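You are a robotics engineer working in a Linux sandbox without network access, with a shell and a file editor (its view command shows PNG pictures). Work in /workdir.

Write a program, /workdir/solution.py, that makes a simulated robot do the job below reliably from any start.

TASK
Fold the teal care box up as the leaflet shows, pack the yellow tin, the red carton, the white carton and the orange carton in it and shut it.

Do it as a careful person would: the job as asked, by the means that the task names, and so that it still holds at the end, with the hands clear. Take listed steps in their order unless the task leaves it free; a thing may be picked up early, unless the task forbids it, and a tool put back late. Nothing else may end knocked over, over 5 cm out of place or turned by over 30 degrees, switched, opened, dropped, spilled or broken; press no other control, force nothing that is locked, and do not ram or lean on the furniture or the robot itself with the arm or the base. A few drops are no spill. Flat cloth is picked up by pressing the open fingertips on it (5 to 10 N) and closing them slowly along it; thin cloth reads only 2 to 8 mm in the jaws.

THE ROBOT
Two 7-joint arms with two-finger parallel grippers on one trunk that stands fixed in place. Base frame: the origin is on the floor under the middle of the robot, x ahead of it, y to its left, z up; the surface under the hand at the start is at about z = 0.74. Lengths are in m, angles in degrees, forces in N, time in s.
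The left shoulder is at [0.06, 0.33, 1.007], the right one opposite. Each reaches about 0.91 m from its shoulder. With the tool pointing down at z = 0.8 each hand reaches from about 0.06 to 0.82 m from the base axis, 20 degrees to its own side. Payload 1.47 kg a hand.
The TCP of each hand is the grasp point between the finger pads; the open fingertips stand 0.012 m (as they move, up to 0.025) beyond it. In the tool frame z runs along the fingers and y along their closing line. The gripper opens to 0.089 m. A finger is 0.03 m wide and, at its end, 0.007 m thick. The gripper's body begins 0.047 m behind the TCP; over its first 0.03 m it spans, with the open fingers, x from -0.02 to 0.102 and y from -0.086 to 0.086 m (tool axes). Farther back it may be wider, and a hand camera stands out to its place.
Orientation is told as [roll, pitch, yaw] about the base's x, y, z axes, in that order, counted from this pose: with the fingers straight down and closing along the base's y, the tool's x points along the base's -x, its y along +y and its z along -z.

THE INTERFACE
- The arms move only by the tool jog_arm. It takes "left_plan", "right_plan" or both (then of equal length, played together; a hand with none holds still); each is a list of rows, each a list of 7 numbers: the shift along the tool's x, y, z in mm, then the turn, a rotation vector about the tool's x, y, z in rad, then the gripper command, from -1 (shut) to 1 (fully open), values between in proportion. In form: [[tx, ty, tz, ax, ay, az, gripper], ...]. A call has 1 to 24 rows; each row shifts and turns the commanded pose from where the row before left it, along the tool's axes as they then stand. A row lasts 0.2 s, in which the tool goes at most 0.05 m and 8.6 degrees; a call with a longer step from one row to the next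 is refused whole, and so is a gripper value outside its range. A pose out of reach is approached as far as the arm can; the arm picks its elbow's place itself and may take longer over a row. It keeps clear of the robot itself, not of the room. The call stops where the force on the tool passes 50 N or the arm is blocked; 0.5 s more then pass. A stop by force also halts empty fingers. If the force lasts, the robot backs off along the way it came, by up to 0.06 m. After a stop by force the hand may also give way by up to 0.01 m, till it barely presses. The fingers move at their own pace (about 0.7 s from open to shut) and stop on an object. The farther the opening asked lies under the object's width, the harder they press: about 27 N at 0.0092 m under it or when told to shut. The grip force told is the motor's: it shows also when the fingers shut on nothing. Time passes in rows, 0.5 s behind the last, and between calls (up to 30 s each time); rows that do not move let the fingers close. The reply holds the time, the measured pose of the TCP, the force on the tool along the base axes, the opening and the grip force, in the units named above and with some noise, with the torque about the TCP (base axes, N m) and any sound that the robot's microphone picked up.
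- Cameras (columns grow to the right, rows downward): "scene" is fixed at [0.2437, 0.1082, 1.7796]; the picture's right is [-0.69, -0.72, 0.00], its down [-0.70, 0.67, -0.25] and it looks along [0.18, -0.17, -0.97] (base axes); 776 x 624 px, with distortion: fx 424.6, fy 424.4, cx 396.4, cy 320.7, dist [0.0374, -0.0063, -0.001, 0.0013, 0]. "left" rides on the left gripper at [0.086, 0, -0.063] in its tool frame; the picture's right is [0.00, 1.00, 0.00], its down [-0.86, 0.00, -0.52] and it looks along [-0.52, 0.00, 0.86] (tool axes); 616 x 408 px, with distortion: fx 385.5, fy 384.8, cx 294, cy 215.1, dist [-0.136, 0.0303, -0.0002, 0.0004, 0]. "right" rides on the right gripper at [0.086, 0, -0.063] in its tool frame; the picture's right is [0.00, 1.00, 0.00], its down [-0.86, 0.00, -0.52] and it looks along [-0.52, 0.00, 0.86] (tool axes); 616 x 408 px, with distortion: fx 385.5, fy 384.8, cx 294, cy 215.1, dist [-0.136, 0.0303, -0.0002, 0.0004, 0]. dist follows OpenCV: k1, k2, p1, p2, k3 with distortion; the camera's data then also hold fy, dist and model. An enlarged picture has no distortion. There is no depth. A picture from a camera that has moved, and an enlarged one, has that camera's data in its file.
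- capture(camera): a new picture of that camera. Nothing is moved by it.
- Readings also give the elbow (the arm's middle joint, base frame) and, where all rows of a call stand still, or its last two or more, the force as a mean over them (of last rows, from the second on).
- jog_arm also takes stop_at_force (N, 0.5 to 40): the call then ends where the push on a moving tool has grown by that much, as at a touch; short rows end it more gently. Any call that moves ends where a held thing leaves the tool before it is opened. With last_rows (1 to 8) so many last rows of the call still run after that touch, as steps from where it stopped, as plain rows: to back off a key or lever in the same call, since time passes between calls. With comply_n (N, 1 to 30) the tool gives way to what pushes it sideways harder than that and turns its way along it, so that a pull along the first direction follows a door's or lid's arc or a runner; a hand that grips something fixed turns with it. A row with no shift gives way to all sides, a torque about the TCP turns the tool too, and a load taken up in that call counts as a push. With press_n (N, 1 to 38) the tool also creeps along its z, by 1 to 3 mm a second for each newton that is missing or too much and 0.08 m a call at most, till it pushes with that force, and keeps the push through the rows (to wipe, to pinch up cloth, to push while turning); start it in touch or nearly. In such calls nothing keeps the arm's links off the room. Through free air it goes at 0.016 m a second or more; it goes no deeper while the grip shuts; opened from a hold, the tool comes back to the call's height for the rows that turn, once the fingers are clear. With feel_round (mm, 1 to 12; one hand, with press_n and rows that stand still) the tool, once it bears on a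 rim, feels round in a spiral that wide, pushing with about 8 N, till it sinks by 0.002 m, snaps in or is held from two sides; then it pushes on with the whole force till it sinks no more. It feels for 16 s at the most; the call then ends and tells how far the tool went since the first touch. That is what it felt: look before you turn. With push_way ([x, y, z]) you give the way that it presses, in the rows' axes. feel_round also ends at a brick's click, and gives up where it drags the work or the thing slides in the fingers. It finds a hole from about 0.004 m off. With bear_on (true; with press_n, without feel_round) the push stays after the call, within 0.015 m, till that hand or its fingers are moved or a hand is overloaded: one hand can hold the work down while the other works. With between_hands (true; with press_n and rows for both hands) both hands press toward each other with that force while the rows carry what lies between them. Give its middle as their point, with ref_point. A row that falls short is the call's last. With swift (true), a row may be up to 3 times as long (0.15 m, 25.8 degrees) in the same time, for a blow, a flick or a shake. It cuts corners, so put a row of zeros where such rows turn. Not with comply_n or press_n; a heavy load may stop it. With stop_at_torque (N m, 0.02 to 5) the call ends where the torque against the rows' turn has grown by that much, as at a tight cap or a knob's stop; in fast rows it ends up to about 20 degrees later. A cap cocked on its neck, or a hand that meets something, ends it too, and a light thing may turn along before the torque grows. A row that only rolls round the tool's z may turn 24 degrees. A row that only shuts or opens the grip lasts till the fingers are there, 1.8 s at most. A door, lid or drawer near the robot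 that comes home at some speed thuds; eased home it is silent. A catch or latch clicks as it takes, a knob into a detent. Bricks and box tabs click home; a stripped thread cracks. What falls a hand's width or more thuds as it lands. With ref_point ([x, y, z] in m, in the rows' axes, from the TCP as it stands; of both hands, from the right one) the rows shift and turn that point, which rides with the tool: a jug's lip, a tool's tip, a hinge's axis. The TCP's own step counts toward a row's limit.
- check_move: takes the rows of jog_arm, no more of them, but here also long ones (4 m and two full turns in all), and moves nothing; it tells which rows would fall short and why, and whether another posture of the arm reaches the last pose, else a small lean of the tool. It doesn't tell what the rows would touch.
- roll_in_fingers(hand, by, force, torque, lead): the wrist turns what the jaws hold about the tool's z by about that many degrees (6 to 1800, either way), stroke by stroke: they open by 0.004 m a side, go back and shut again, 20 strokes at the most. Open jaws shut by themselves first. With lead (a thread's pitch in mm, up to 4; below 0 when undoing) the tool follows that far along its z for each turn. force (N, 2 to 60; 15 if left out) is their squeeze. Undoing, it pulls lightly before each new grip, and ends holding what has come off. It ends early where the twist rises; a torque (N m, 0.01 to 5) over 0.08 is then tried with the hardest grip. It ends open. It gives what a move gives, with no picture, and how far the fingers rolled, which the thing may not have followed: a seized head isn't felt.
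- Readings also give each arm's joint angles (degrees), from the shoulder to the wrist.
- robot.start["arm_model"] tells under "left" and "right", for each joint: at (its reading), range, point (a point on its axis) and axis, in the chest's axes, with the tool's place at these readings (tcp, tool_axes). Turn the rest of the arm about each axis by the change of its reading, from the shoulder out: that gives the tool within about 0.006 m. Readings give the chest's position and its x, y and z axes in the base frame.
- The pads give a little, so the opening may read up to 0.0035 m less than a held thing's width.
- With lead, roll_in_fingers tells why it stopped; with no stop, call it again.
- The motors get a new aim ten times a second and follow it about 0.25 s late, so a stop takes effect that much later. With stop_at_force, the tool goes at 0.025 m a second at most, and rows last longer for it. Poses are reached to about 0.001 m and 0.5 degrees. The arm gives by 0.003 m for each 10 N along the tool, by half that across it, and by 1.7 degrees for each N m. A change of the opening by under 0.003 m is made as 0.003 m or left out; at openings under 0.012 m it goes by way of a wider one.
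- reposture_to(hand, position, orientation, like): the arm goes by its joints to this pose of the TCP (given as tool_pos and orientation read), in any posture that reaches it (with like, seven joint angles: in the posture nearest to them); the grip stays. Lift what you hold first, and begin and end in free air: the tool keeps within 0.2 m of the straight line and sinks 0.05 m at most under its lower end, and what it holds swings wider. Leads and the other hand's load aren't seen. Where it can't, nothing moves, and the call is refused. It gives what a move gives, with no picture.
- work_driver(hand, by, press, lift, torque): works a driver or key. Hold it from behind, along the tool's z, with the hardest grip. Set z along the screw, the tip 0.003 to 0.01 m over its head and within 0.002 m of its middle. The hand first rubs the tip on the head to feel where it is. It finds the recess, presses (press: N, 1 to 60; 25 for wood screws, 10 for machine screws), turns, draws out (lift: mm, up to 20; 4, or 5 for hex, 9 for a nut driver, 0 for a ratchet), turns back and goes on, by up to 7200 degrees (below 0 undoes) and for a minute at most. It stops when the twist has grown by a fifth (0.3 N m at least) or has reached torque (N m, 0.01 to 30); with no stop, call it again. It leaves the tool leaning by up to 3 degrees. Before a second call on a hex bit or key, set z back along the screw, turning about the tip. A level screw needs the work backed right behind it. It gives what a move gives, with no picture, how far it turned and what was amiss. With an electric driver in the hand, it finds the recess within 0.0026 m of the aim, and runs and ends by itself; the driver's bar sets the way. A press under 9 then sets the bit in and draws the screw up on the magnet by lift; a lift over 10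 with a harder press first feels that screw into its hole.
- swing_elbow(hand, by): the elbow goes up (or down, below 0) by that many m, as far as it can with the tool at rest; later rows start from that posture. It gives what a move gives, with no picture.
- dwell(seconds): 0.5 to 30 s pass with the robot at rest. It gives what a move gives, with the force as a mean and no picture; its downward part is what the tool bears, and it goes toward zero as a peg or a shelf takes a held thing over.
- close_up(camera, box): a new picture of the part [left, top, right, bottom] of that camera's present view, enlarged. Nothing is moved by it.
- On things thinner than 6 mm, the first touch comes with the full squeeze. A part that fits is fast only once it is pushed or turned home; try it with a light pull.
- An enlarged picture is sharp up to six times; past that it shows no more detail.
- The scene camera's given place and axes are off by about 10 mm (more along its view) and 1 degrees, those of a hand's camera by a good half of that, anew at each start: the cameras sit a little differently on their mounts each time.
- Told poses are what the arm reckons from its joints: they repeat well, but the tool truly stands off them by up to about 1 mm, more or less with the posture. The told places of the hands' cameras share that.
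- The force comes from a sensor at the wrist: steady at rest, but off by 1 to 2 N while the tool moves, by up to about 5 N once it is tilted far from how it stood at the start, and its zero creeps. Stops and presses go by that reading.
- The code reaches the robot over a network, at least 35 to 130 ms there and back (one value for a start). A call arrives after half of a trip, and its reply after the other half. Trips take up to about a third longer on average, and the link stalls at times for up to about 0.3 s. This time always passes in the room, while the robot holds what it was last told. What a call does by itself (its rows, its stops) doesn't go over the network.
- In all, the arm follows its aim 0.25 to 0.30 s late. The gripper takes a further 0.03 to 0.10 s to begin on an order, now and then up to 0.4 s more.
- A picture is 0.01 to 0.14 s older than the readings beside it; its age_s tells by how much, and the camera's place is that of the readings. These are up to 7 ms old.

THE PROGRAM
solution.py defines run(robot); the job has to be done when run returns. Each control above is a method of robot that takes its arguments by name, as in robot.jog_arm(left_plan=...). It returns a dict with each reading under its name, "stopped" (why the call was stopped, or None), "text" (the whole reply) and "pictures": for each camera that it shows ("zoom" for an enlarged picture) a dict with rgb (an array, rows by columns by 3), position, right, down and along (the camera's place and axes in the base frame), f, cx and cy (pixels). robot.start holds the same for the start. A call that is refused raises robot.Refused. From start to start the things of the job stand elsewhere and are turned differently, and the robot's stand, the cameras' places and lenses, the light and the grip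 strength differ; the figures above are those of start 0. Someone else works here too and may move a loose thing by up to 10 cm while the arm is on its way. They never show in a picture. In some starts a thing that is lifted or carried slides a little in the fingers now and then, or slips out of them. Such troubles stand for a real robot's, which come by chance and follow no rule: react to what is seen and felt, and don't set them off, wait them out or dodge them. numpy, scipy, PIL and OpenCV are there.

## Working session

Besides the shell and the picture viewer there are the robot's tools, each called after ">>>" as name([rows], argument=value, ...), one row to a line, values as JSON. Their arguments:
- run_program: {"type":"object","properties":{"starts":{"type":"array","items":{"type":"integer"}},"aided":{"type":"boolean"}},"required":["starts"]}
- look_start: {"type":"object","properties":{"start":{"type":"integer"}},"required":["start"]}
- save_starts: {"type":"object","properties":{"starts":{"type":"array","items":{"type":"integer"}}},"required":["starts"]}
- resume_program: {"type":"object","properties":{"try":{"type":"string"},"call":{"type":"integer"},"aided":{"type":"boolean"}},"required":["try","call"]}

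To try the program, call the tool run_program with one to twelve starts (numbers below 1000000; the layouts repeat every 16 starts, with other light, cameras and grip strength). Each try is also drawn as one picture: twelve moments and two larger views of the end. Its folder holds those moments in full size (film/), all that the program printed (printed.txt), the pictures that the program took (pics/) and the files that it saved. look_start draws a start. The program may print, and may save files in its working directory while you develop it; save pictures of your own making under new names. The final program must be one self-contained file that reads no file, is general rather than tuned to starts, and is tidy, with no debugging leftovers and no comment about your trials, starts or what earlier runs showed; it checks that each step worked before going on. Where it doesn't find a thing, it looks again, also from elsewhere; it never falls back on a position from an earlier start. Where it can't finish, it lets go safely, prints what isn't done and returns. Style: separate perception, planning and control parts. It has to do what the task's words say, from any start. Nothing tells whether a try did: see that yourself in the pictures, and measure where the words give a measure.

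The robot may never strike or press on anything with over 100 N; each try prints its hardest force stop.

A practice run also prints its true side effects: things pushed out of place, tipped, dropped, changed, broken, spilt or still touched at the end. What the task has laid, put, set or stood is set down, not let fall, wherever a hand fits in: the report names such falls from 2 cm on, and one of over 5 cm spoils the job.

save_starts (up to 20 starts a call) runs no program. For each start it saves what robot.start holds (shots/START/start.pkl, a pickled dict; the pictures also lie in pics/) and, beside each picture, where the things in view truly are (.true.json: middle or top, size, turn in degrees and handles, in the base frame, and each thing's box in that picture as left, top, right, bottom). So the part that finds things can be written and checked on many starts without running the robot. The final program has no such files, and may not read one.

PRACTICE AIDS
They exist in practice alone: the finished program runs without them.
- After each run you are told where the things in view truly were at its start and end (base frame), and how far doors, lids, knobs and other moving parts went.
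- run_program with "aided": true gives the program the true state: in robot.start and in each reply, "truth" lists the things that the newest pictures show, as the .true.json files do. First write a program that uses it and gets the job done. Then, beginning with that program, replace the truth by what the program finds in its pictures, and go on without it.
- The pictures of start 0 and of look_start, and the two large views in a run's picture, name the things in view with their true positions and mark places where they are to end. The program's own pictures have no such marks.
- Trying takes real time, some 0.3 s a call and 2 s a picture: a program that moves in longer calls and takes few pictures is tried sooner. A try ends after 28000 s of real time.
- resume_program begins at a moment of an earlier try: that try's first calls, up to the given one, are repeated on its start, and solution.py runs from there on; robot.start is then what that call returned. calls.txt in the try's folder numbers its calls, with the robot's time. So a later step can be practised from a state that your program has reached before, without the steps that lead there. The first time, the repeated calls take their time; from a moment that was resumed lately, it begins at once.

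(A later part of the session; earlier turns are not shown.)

View /workdir/runs/068_start25/film.png

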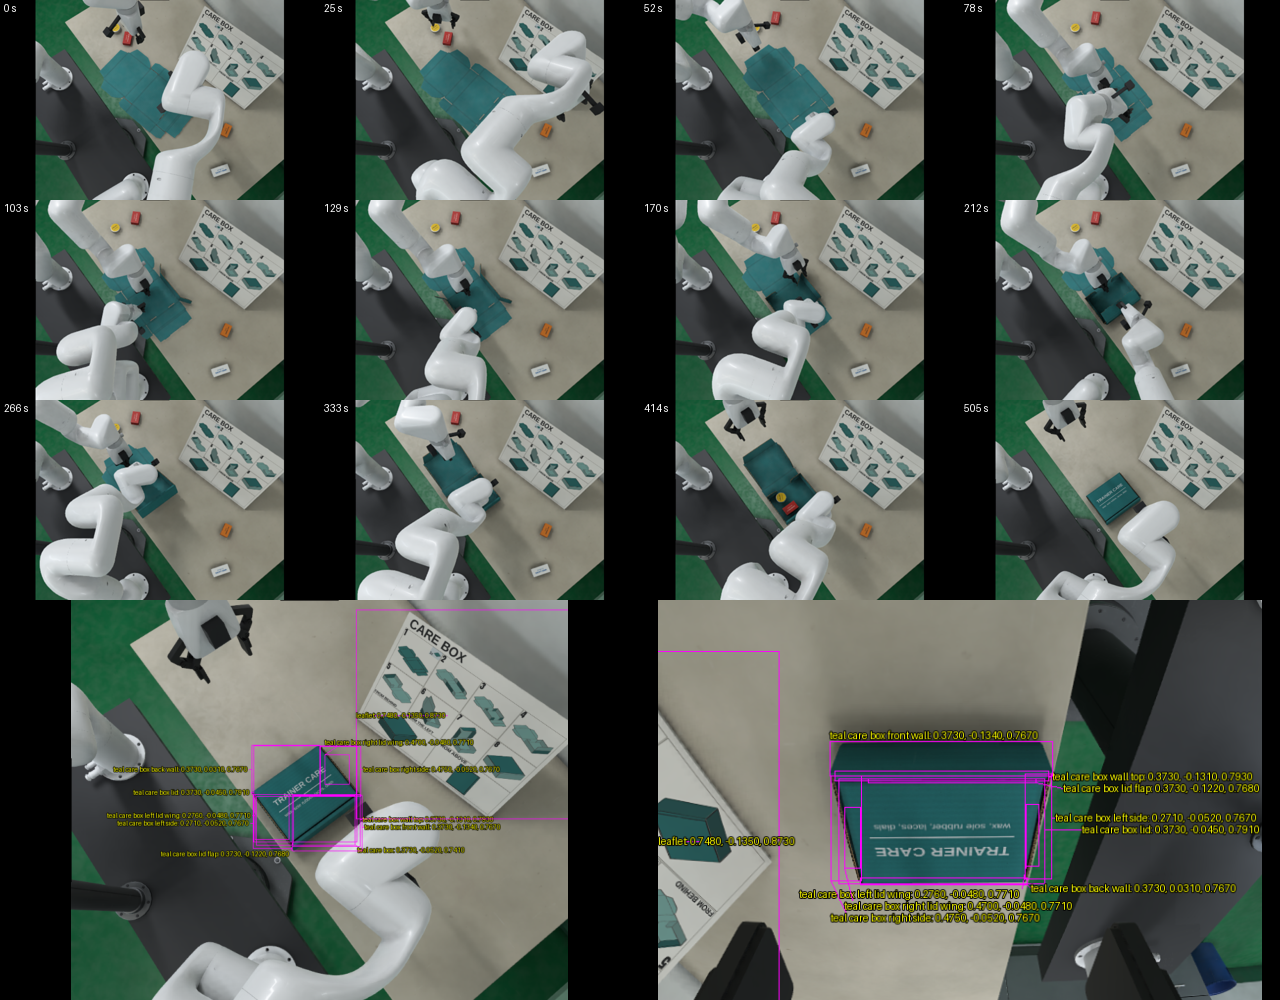

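```bash
cd /workdir; cp -r src bak/src_069; dev/lg 068 'prise|crease_roll|click|roll_inner<|seat_tabs' | cut -d' ' -f1,3- | sed 's/<[a-z_]*//' | head -20;  dev/lg 069 'swing_lid|shut|feel<put' | cut -d' ' -f1,3- | sed 's/<[a-z_]*//'; ls runs/068_start25/pics/*.png | xargs -n1 basename | tr '\n' ' '
```

```text
98 meet_edge |F [-0.6 -150.5 7.5] F[0 -0.3 -0.1] w89 | lbe=92 lfe=75 ls=81 rbe=90 rfe=78 rs=80 d[0 -1] 0
99 meet_edge |F [-0.8 -152 2.2] F[-1 -1.7 6.5] w89 |
100 meet_edge |F [0.3 -143.8 2.4] F[-0.2 -9.7 7.7] w89 |
101 prise |F [0.1 -120 47.7] F[-1.1 -9.2 6.2] w89 | iw=20 wt=37 d[0 0] 0
102 crease_roll |F [-0.8 -152.3 7.4] F[-0.2 0.1 0.4] w89 | iw=4 wt=13
103 crease_roll |F [-0.2 -83.5 29.5] F[1.4 -2.8 2] w51 | fw=2 iw=16 wt=114
104 crease_roll |F [-1.3 -140.9 58.2] F[-0.2 -0.2 -0.1] w89 | iw=7 wt=56
117 roll_inner |F [-0.4 -65.8 6.9] F[-0.6 -4.9 2.3] w41 | fw=90 iw=47 d[0 -1] 1
118 roll_inner |F [-0.4 -71.5 6.7] F[-0.3 -15.4 6] w30 | iw=72 lfe=92 rfe=92 wt=89 d[0 -1] 0
119 roll_inner |F [-0.6 -72.6 8.3] F[-2 -13.4 7.2] w21 | iw=88 wt=78 d[0 0] 0
120 roll_inner |F [-0.6 -75.5 8.8] F[1.4 -5 -0.4] w15 | fw=89 iw=101 lfe=90 rfe=90 wt=72
121 roll_inner |F [-1.4 -77.1 9.5] F[2.7 -0.1 -4.8] w12 | iw=106 wt=70 d[0 -1] 0
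122 roll_inner |F [-1.6 -78 7.6] F[-1.2 -9.1 1.2] w17 | fw=90 iw=108 wt=69 d[-1 -1] 0
123 roll_inner |F [-1.2 -79.6 7.6] F[-4 -13.3 3.9] w13 | iw=111 d[0 0] 0
124 roll_inner |F [-1.1 -78.3 8.2] F[-1.5 -9.1 1.2] w10 |
125 seat_tabs |F [-1 -78.2 8] F[-5.2 -6.5 25.4] w9 | iw=110 wt=70
126 seat_tabs |F [-1.2 -78.1 8.5] F[0.1 0 0.3] w36 | iw=102 wt=77
127 seat_tabs |F [-0.5 -77.6 68.3] F[0.1 -0.2 0] w0 |
128 seat_tabs |F [-0.4 -76.4 53.8] F[-5.6 -1.5 25.6] w0 | iw=91 wt=88
  ! ['heard: click, click']
190 feel! |L [-45.3 -29.9 9] F[0.1 -0.1 0.4] w41 | red[-0 -0 20]
205 feel! |L [-44.4 37.1 9.8] F[-0.3 0 0.5] w51 | red[-67 -0 20] yel[-2 -0 20]
221 feel! |F [45.3 -31.6 9.5] F[0 0.2 0.7] w35 | whi[0 0 22]
236 feel! |F [37.6 35 8.2] F[-0.1 0.2 0.5] w34 | ora[7 0 20]
244 swing_lid |F [0.4 -70.4 62] F[-0.5 -0.3 1.2] w0 | d[1 -1] 0
245 swing_lid |F [0.3 -69.7 56.9] F[-1.5 -0.3 16.8] w0 |
246 swing_lid |L [0.2 281.8 15.9] F[-0.3 -0.1 0.1] w0 |
247 swing_lid |L [-0.2 11.3 108.3] F[-0.8 0.6 1.2] w0 | bw=90 lid=52
248 shut_lid |F [0.2 -124.8 103.2] F[-0.5 -0.3 1.1] w0 | lbe=90
249 shut_lid |L [0.2 2.3 93.4] F[0.2 0.4 1.3] w0 | lid=64 rbe=90
250 shut_lid |F [-0.7 -81.5 129.9] F[-0.4 -0.9 1.1] w0 |
251 shut_lid |F [0.1 -84.7 96.8] F[-0.7 -1 1.9] w0 | lid=67 flap=60
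252 shut_lid |L [0.3 63.9 64.5] F[-0.3 -0.1 -0.3] w70 |
253 shut_lid |L [0.8 53.9 64.6] F[-0.3 -0.1 -0.1] w70 |
254 shut_lid |L [-0.4 53.3 65.1] F[-0.4 4.2 0.6] w71 |F [-0.7 -67.1 82.7] F[-0.9 -4.7 2.7] w0 | bw=88 lid=70 flap=100 d[0 0] 0
255 shut_lid |L [0.1 50.6 55.6] F[-1.1 4.5 2.6] w71 |F [-1.3 -70 59.4] F[-1.6 -3.8 2.7] w0 | lid=78 flap=102
256 shut_lid |L [0.8 49 52.3] F[-0.2 1.4 3.7] w71 |F [-0.7 -76.4 58.9] F[-0.6 -0.3 1] w0 | lid=81 flap=95 d[0 -1] 0
257 shut_lid |L [0.4 50.2 48.1] F[0.5 0.3 3] w70 |F [-1.8 -86 59.2] F[-0.5 -0.3 1.2] w0 | bw=87 lid=86 flap=91
258 shut_lid |L [0.2 49.9 43.1] F[0.1 -0.9 2.2] w70 | lid=92 flap=88
259 shut_lid |F [-0.3 -61.6 81] F[-0.1 -0.1 1] w0 |
260 shut_lid |F [-0.4 -62.7 55.3] F[-0.8 -0.8 12.3] w0 | lid=93 flap=86
261 shut_lid |L [-0.2 80.3 131.3] F[-0.3 -0.1 0.1] w70 |
262 shut_lid |F [-0.1 -62.3 57.4] F[-0.4 -0.3 1] w0 |
263 shut_lid |F [-0.2 -62.5 62.1] F[-0.2 -0.1 0.9] w0 |
264 shut_lid |F [0.2 -62.2 120.4] F[-0.1 -0.3 1.4] w0 |
265 look |L [-0.5 230.6 315.2] F[-0.2 -0.1 0] w89 |F [-0.3 -191.6 283.5] F[0 0.3 0.8] w89 |
124_right.png 166_left.png 167_right.png 178_left.png 204_left.png 214_left.png 215_right.png 219_left.png 226_right.png 227_left.png 233_left.png 236_left.png 242_right.png 243_left.png 250_left.png 255_right.png 262_left.png 263_right.png 271_right.png 275_right.png 282_left.png 283_right.png 289_right.png 293_right.png 319_left.png 320_right.png 
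```

```bash
cd /workdir && wc -l src/*.py && cat src/a_base.py src/b_perception.py
```

```text
  107 src/a_base.py
  340 src/b_perception.py
  198 src/c_control.py
  233 src/d_plan.py
  110 src/e_moves.py
  296 src/f_fold.py
  132 src/g_pack.py
   65 src/h_job.py
 1481 total
"""Fold the care box, pack it and shut it.

Parts: geometry and the box's measures, perception (Eyes), control (Arms), planning (paths in the box's frame)
and the job itself (Job). World lengths are in m; lengths in the box's frame are in mm.
"""
import re
from collections import namedtuple
from itertools import product

import cv2
import numpy as np
from scipy.optimize import least_squares
from scipy.spatial.transform import Rotation

HANDS = ("left", "right")
X, Y, UP = np.eye(3)
TOOL_DOWN = np.diag([-1.0, 1.0, -1.0])
FULL_OPEN = 88.7
TABLE_LEVEL = 0.74
OUTWARDS = {"left": Y, "right": -Y}


class Trouble(Exception):
    """A step that could not be done."""


def vec(*values):
    return np.array(values, float)


def unit(v):
    v = np.asarray(v, float)
    return v / np.linalg.norm(v)


def sind(angle):
    return np.sin(np.radians(angle))


def cosd(angle):
    return np.cos(np.radians(angle))


def wrap(angle, period=360.0):
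    return (angle + period / 2) % period - period / 2


def turn(axis, angle):
    return Rotation.from_rotvec(unit(axis) * np.radians(angle)).as_matrix()


def rotvec(matrix):
    return Rotation.from_matrix(matrix).as_rotvec()


def tool_axes(along, camera_side):
    """The tool's axes, from the way the fingers point and the side that the hand camera is on."""
    z = unit(along)
    x = unit(camera_side - z * (z @ camera_side))
    return np.column_stack([x, np.cross(z, x), z])


def leaning(towards, angle):
    """The way the fingers point when the hand, tips down, leans by that angle towards a level direction."""
    return -unit(towards) * sind(angle) - UP * cosd(angle)


def fingertip_reach(opening):
    """How far the fingertips stand beyond the TCP at an opening (mm): the fingers swing on links."""
    return np.sqrt(55.0 ** 2 - (opening / 2 - 9.0) ** 2) - 29.7


# A pose of a hand: TCP (m), tool axes, opening (mm), and the force (N) that it is to exert at a point (m).
Pose = namedtuple("Pose", "position axes opening force point", defaults=(None, None))


class BoxFrame:
    """Origin under the middle of the box's floor, y towards the lid, x away from the robot, z up, in mm.

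    The box and the robot are both symmetric, so the frame is simply mirrored when the lid lies to the right.
    """

    def __init__(self, centre, yaw):
        self.origin = vec(centre[0], centre[1], TABLE_LEVEL)
        self.yaw = wrap(yaw)
        self.side = 1.0 if abs(self.yaw) < 90 else -1.0
        self.axes = turn(UP, yaw) @ np.diag([self.side, 1.0, 1.0])

    def world(self, point):
        return self.origin + np.asarray(point, float) @ self.axes.T / 1000

    def local(self, point):
        return (np.asarray(point, float) - self.origin) @ self.axes * 1000


GROUND = BoxFrame((0, 0), 0)   # the base frame at the table's level, in mm

# The blank's measures (mm): creases, free edges and the card's half thickness.
HALF_CARD = 1.5
SIDE_CREASE, SIDE_WIDTH = 101.5, 51.0
EAR_CREASE = 78.2
END_CREASE, WALL_HEIGHT = 81.6, 51.0
INNER_CREASE, INNER_HEIGHT = 139.4, 49.3
LID_CREASE, LID_LENGTH = 132.6, 153.0
WING_CREASE, WING_WIDTH = 97.0, 43.5
FLAP_CREASE, FLAP_WIDTH = 285.6, 43.5



# ---------------------------------------------------------------------------------------------------------------
# Perception
# ---------------------------------------------------------------------------------------------------------------
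# A tint tells how much a pixel looks like a thing, from its colour as a multiple of the table's: 1 or more on
# the thing, 0 or less elsewhere.

def teal(r, g, b):
    return np.minimum(g - r, 1.3 * b - 0.65 * (r + g)) / np.minimum(0.25, 0.42 * g + 0.03)


def yellow(r, g, b):
    return (g - 0.6 * b - 0.4 - 0.5 * np.maximum(0, r - g - 0.25)) / 0.3


def red(r, g, b):
    return np.minimum(r - g, r - 3 * g + 2 * b) / 0.3


def orange(r, g, b):
    return np.minimum(r - 1.25 * g + 0.25 * b, 2 * (g - b)) / 0.22


def white(r, g, b):
    return np.minimum(b - 0.7 * r - 0.3, r - 0.5) / 0.22


def bare(r, g, b):
    return np.minimum(2 - np.hypot(r - g, b - g) / (0.06 * g + 0.005), (0.075 * g + r - b) / 0.03)


class Shape:
    """A thing as it is looked for: its outline (mm, anticlockwise), the height of its top and its tint.

    `foot` is how far down its sides show the same tint; `shows` picks the stretches of the outline to go by, and
    `least` is the share of them that has to be seen.
    """

    def __init__(self, outline, top, tint, foot=None, period=360.0, shows=None, least=0.7):
        self.outline, self.top, self.tint, self.period = np.array(outline, float), top, tint, period
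        self.foot, self.least = top if foot is None else foot, least
        spacing = min(6.0, np.ptp(self.outline, axis=0).min() / 12)
        points, normals = [], []
        for begin, end in zip(self.outline, np.roll(self.outline, -1, axis=0)):
            length, way = np.linalg.norm(end - begin), unit(end - begin)
            for along in np.linspace(0, length, round(max(0, length - 1.5) / spacing) + 2)[1:-1]:
                if shows is None or shows(*(begin + way * along)):
                    points.append([*(begin + way * along), 0])
                    normals.append([way[1], -way[0], 0])
        self.points, self.normals = np.array(points), np.array(normals)


def mirrored(half):
    return half + [(-x, y) for x, y in reversed(half)]


def rectangle(length, width):
    return mirrored([(length / 2, -width / 2), (length / 2, width / 2)])


def circle(radius):
    return [(radius * cosd(angle), radius * sind(angle)) for angle in range(0, 360, 10)]


BLANK_OUTLINE = mirrored([
    (39, -188.5), (42, -191.5), (70, -191.5), (73, -188.5), (95.3, -188.5), (98.6, -137.6), (141.3, -137.6),
    (150.8, -117), (150.8, -78.2), (152.6, -78), (152.6, 78), (150.8, 78.2), (150.8, 115.8), (141.6, 136.2),
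    (99, 136.2), (99, 139.4), (106.8, 141.5), (113.8, 146.1), (122.5, 155.2), (131.9, 169.7), (140.2, 186.7),
    (140.4, 262.4), (98.4, 279.6), (98.4, 285), (92.2, 286), (80.2, 329)])

# The box at each stage, by the edges whose place is then known.
BLANK = Shape(BLANK_OUTLINE, 3, teal, shows=lambda x, y: not (abs(x) < 112 and 130 < y < 146), least=0.4)
FLAT_ENDS = Shape(BLANK_OUTLINE, 3, teal, shows=lambda x, y: y < -142 or y > 150, least=0.2)
FLAT_LID = Shape(BLANK_OUTLINE, 3, teal, shows=lambda x, y: y > 150, least=0.4)
TRAY = Shape(mirrored([(101.5, -83.1), (101.5, 80)]), 53, teal, 1.5, shows=lambda x, y: y < 72, least=0.4)
SHUT_BOX = Shape(rectangle(204, 166.2), 56, teal, 1.5)

Item = namedtuple("Item", "name length width height shape")
RED = Item("red carton", 70, 42, 20, Shape(rectangle(70, 42), 20, red, 0, 180))
TIN = Item("yellow tin", 52, 52, 20, Shape(circle(24.5), 20, yellow, period=1))
WHITE = Item("white carton", 80, 36, 18, Shape(rectangle(80, 36), 18, white, period=180))
ORANGE = Item("orange carton", 60, 34, 20, Shape(rectangle(60, 34), 20, orange, 0, 180))
ITEMS = (RED, TIN, WHITE, ORANGE)

# Where a thing lies: the origin of its outline (m, base frame) and its turn about the vertical.
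Place = namedtuple("Place", "origin yaw")

# Points of an outline and their normals (shape's frame), the rays to the edges seen there (camera's axes), and
# whether an edge was found at all.
Edges = namedtuple("Edges", "points normals rays found")


def laid(points, place):
    """Points of a shape (mm) in the base frame."""
    return place.origin + points @ turn(UP, place.yaw).T / 1000


class Picture:
    """A hand camera's picture, its colours as multiples of the table's."""

    def __init__(self, data, hand, cast):
        self.hand = hand
        self.told = np.array(data["position"]), np.column_stack([data["right"], data["down"], data["along"]])
        self.position, self.axes = self.told
        self.lens = data["f"], data.get("fy", data["f"]), data["cx"], data["cy"], *data.get("dist", [0] * 5)
        colour = cv2.GaussianBlur(np.asarray(data["rgb"], np.float32), (0, 0), 0.8) / cast.astype(np.float32)
        pixels = colour[::4, ::4].reshape(-1, 3)
        table = pixels[(np.ptp(pixels, axis=1) < 0.08 * pixels[:, 1]) & (pixels[:, 1] > 60), 1]
        self.colour = colour / np.float32(np.median(table) if len(table) > 300 else 130)

    def mounted(self, error):
        """The camera's position and axes, given how it sits off its told place (mm and degrees, its own axes)."""
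        position, axes = self.told
        return position + axes @ error[:3] / 1000, axes @ Rotation.from_rotvec(np.radians(error[3:])).as_matrix()

    def sample(self, points):
        """The colours at a 2-d array of points in the base frame, not a number outside the picture."""
        fx, fy, cx, cy, k1, k2, p1, p2, k3 = self.lens
        local = (points - self.position) @ self.axes
        x, y = np.moveaxis(local[..., :2] / np.maximum(local[..., 2:], 1e-3), -1, 0).clip(-1.5, 1.5)
        square = x * x + y * y
        scale = 1 + square * (k1 + square * (k2 + square * k3))
        column = cx + fx * (x * scale + 2 * p1 * x * y + p2 * (square + 2 * x * x))
        row = cy + fy * (y * scale + 2 * p2 * x * y + p1 * (square + 2 * y * y))
        return cv2.remap(self.colour, np.float32(column), np.float32(row), cv2.INTER_LINEAR,
                         borderValue=(np.nan,) * 3)

    def tint(self, tint, points):
        """A tint at points, and whether they show: the robot's black fingers hide what is behind them."""
        colours = self.sample(points)
        level = tint(*np.moveaxis(colours, -1, 0))
        return level, (colours.max(axis=-1) > 0.42) | (level > 0.6) & (np.ptp(colours, axis=-1) > 0.08)

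    def edges(self, shape, place, reach):
        """Looks for a shape's outline within `reach` mm of where it is expected.

        Gives the Edges for those of its points that are in view.
        """
        normals = shape.normals @ turn(UP, place.yaw).T
        facing = ((self.position - laid(shape.points, place)) * normals).sum(axis=1) > 0
        points = shape.points + np.outer(np.where(facing, shape.foot, shape.top), UP)
        offsets = np.arange(-reach - 4, reach + 4.1, 0.5)
        lines = laid(points, place)[:, None] + normals[:, None] * offsets[:, None] / 1000
        level, shows = self.tint(shape.tint, lines)
        inside, outside = level[:, :-16], level[:, 16:]
        plausible = shows[:, :-16] & (inside > 0.45) & (outside < np.minimum(0.6 * inside, inside - 0.4))
        fall = np.nan_to_num(level[:, 5:-11] - level[:, 11:-5])
        best = np.argmax(fall * plausible * (1 - 0.4 * np.abs(offsets[8:-8]) / reach), axis=1)
        rows = np.arange(len(points))
        near = np.clip(best[:, None] + np.arange(-3, 4), 0, fall.shape[1] - 1)
        weights = np.maximum(fall[rows[:, None], near] - 0.5 * fall[rows, best][:, None], 1e-6)
        offset = (weights * offsets[8:-8][near]).sum(axis=1) / weights.sum(axis=1)
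        rays = (laid(points, place) + normals * offset[:, None] / 1000 - self.position) @ self.axes
        middle = len(offsets) // 2
        in_view = shows[:, middle - 8] & np.isfinite(level[:, middle + 8])
        found = plausible[rows, best] & (fall[rows, best] > 0.2)
        return Edges(points[in_view], shape.normals[in_view], rays[in_view], found[in_view])


def tint_map(pictures, tint, centre, half, cell, height):
    """A tint on a level square grid (x by y), 0 to 1, not a number where no picture shows it; and the grid."""
    steps = np.arange(-int(half / cell), int(half / cell) + 1) * cell
    grid = np.dstack(np.meshgrid(centre[0] + steps, centre[1] + steps, [height], indexing="ij"))
    total, count = np.zeros(grid.shape[:2]), np.zeros(grid.shape[:2])
    for picture in pictures:
        level, shows = picture.tint(tint, grid)
        total += np.where(shows, level.clip(0, 1), 0)
        count += shows
    return np.where(count > 0, total / np.maximum(count, 1), np.nan), grid


def search(pictures, shape, near, half, turn_range=360.0):
    """The best few places for a shape in a square round a place, by how its tint stands out along its outline."""
    radius = np.linalg.norm(shape.outline, axis=1).max()
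    cell = float(np.clip(radius / 50, 3, 6))
    size = int((radius + 20) / cell)
    level = near.origin[2]
    tints, grid = tint_map(pictures, shape.tint, near.origin, half + size * cell / 1000, cell / 1000, level + shape.top / 1000)
    tints = np.nan_to_num(tints, nan=0.4).astype(np.float32)
    span = min(turn_range, shape.period)
    scores, yaws = [], near.yaw + np.arange(-span / 2, span / 2, np.degrees(2.2 * cell / radius))
    for yaw in yaws:
        def cells(points):
            return (points[:, :2] @ turn(UP, yaw)[:2, :2].T / cell + size)[:, ::-1]

        body, band = np.zeros((2, 2 * size + 1, 2 * size + 1), np.uint8)
        cv2.fillPoly(body, [np.int32(cells(shape.outline) * 16)], 1, shift=4)
        for point in cells(shape.points).round().astype(int):
            cv2.circle(band, point.tolist(), int(28 / cell), 1, -1)
        ring = (cv2.dilate(body, cv2.getStructuringElement(cv2.MORPH_ELLIPSE, (9, 9))) - body) * band
        body *= band
        scores.append(cv2.matchTemplate(tints, np.float32(body / body.sum() - ring / ring.sum()), cv2.TM_CCORR))
    best, turns, places = np.max(scores, axis=0), np.argmax(scores, axis=0), []
    while len(places) < 4 and best.max() > 0.25:
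        i, j = np.unravel_index(np.argmax(best), best.shape)
        places.append(Place(vec(*grid[i + size, j + size, :2], level), yaws[turns[i, j]]))
        cv2.circle(best, (int(j), int(i)), int(40 / cell), 0, -1)
    return places


def misses(edges, place, position, axes):
    """How far (mm) the edges found lie outside the outline of a shape at that place."""
    points, normals, rays, _ = edges
    points, rays = laid(points, place), rays @ axes.T
    seen = position + rays * ((points[:, 2] - position[2]) / rays[:, 2])[:, None]
    return ((seen - points) * (normals @ turn(UP, place.yaw).T)).sum(axis=1) * 1000


def shifted(place, by):
    return Place(place.origin + vec(by[0], by[1], 0) / 1000, place.yaw + by[2])


def fit(pictures, shape, place, least=None):
    """Fits a shape's outline to the pictures, beginning at a place. Gives None unless they bear it out."""
    for reach in (14, 7, 3):
        edges = [picture.edges(shape, place, reach) for picture in pictures]
        found = np.concatenate([e.found for e in edges])

        def residuals(by):
            gaps = [misses(e, shifted(place, by), p.position, p.axes) for p, e in zip(pictures, edges)]
            return np.r_[np.concatenate(gaps) * found, by * vec(0.02, 0.02, 0.02 if shape.period > 1 else 10)]

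        result = least_squares(residuals, np.zeros(3), loss="cauchy", f_scale=reach / 4, max_nfev=15)
        place = shifted(place, result.x)
    good = found & (np.abs(result.fun[:-3]) < 2.0)
    normals = np.concatenate([e.normals for e in edges])[good, :2]
    covered = len(np.unique(np.concatenate([e.points for e in edges])[good, :2], axis=0))
    firm = np.linalg.eigvalsh(normals.T @ normals)[0] > 4 and good.sum() > 0.5 * len(good)
    return place if firm and covered >= (least or shape.least) * len(shape.points) else None


def locate(pictures, shape, near, half=0.16, turn_range=360.0):
    """Where a shape lies: where it was expected, or else anywhere in a square round there. None if it does not show."""
    place = fit(pictures, shape, near)
    if place is None:
        fits = (fit(pictures, shape, guess) for guess in search(pictures, shape, near, half, turn_range))
        place = next(filter(None, fits), None)
    return place


def calibrate(pictures, place):
    """Finds how the hand cameras truly sit, from pictures of the flat blank out of several directions."""
    errors = np.zeros((len(HANDS), 6))
    for reach in (20, 12, 6, 3, 3):
        edges = [picture.edges(BLANK, place, reach) for picture in pictures]

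        def residuals(values):
            mounts = dict(zip(HANDS, values[3:].reshape(-1, 6)))
            gaps = [misses(e, shifted(place, values), *p.mounted(mounts[p.hand])) * e.found for p, e in zip(pictures, edges)]
            return np.r_[np.concatenate(gaps), values[3:] * np.tile([0.3] * 3 + [3.0] * 3, len(HANDS)) * reach / 12]

        result = least_squares(residuals, np.r_[0, 0, 0, errors.ravel()], loss="cauchy", f_scale=reach / 3, max_nfev=12)
        place, errors = shifted(place, result.x), result.x[3:].reshape(-1, 6)
        for picture in pictures:
            picture.position, picture.axes = picture.mounted(errors[HANDS.index(picture.hand)])
    return place, dict(zip(HANDS, errors))


def colour_cast(images):
    """The table's colour as a camera shows it, green being 1: the commonest light, nearly grey colour."""
    pixels = np.concatenate([cv2.resize(np.float32(image), None, fx=0.2, fy=0.2, interpolation=cv2.INTER_AREA).reshape(-1, 3)
                             for image in images])
    ratios = pixels[pixels[:, 1] > 60]
    ratios = ratios / ratios[:, 1:2]
    cast = vec(1.05, 1.0, 0.87)
    for tolerance in (0.3, 0.15, 0.06):
        cast = np.median(ratios[np.abs(ratios - cast).max(axis=1) < tolerance], axis=0)
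    return cast


class Table:
    """The table's front edge, where there is room on it, and where something tall stands."""

    CELL = 0.004

    def __init__(self, pictures, things):
        tints, self.grid = tint_map(pictures, bare, (0.5, 0.0), 0.8, self.CELL, TABLE_LEVEL)
        x = self.grid[..., 0]
        rise = np.nansum(tints[2:] - tints[:-2], axis=1) * (x[1:-1, 0] < 0.65)
        rows = np.argmax(rise) + np.arange(-2, 3)
        self.edge = np.average(x[rows + 1, 0], weights=np.maximum(rise[rows], 0))
        known = np.zeros(x.shape, np.uint8)
        for shape, place in things:
            corners = self.cells(laid(np.c_[shape.outline, np.zeros(len(shape.outline))], place))
            cv2.fillPoly(known, [np.int32(corners[:, ::-1])], 1)
        free = (np.nan_to_num(tints) > 0.35) | (cv2.dilate(known, np.ones((11, 11))) > 0)
        other = cv2.morphologyEx(np.uint8(~free), cv2.MORPH_OPEN, np.ones((5, 5))) > 0
        self.room_map = self.distances(other | (x < self.edge))
        self.tall_map = self.distances(other & ~np.isnan(tints) & (x > self.edge + 0.1) & (np.abs(self.grid[..., 1]) < 0.48))

    def distances(self, marked):
        return cv2.distanceTransform(np.uint8(~marked), cv2.DIST_L2, 5) * self.CELL * 1000

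    def cells(self, points):
        return ((points[:, :2] - self.grid[0, 0, :2]) / self.CELL).round().astype(int).clip(0, len(self.grid) - 1)

    def room(self, points):
        """How far (mm) the bare table goes on round each point."""
        return self.room_map[tuple(self.cells(points).T)]

    def clearance(self, points):
        """How far (mm) each point is from what stands on the table besides the things of the job."""
        return self.tall_map[tuple(self.cells(points).T)]


class Eyes:
    """The hand cameras, with what has been learnt about their colours and their mounts."""

    def __init__(self, arms):
        self.arms = arms
        self.casts = {}
        self.errors = {hand: np.zeros(6) for hand in HANDS}

    def shoot(self, hands):
        return [(hand, self.arms.call("capture", camera=hand)["pictures"][hand]) for hand in hands]

    def develop(self, shots):
        pictures = []
        for hand, data in shots:
            if hand not in self.casts:
                self.casts[hand] = colour_cast([other["rgb"] for name, other in shots if name == hand])
            picture = Picture(data, hand, self.casts[hand])
            picture.position, picture.axes = picture.mounted(self.errors[hand])
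            pictures.append(picture)
        return pictures

    def take(self, hands):
        return self.develop(self.shoot(hands))

    def learn(self, pictures):
        """Finds the flat blank anywhere on the table and calibrates the cameras on it."""
        for guess in search(pictures, BLANK, Place(vec(0.55, 0, TABLE_LEVEL), 0.0), 0.4):
            place, errors = calibrate(pictures, guess)
            if fit(pictures, BLANK, place):
                self.errors = errors
                return place
            for picture in pictures:
                picture.position, picture.axes = picture.told
        return None
```

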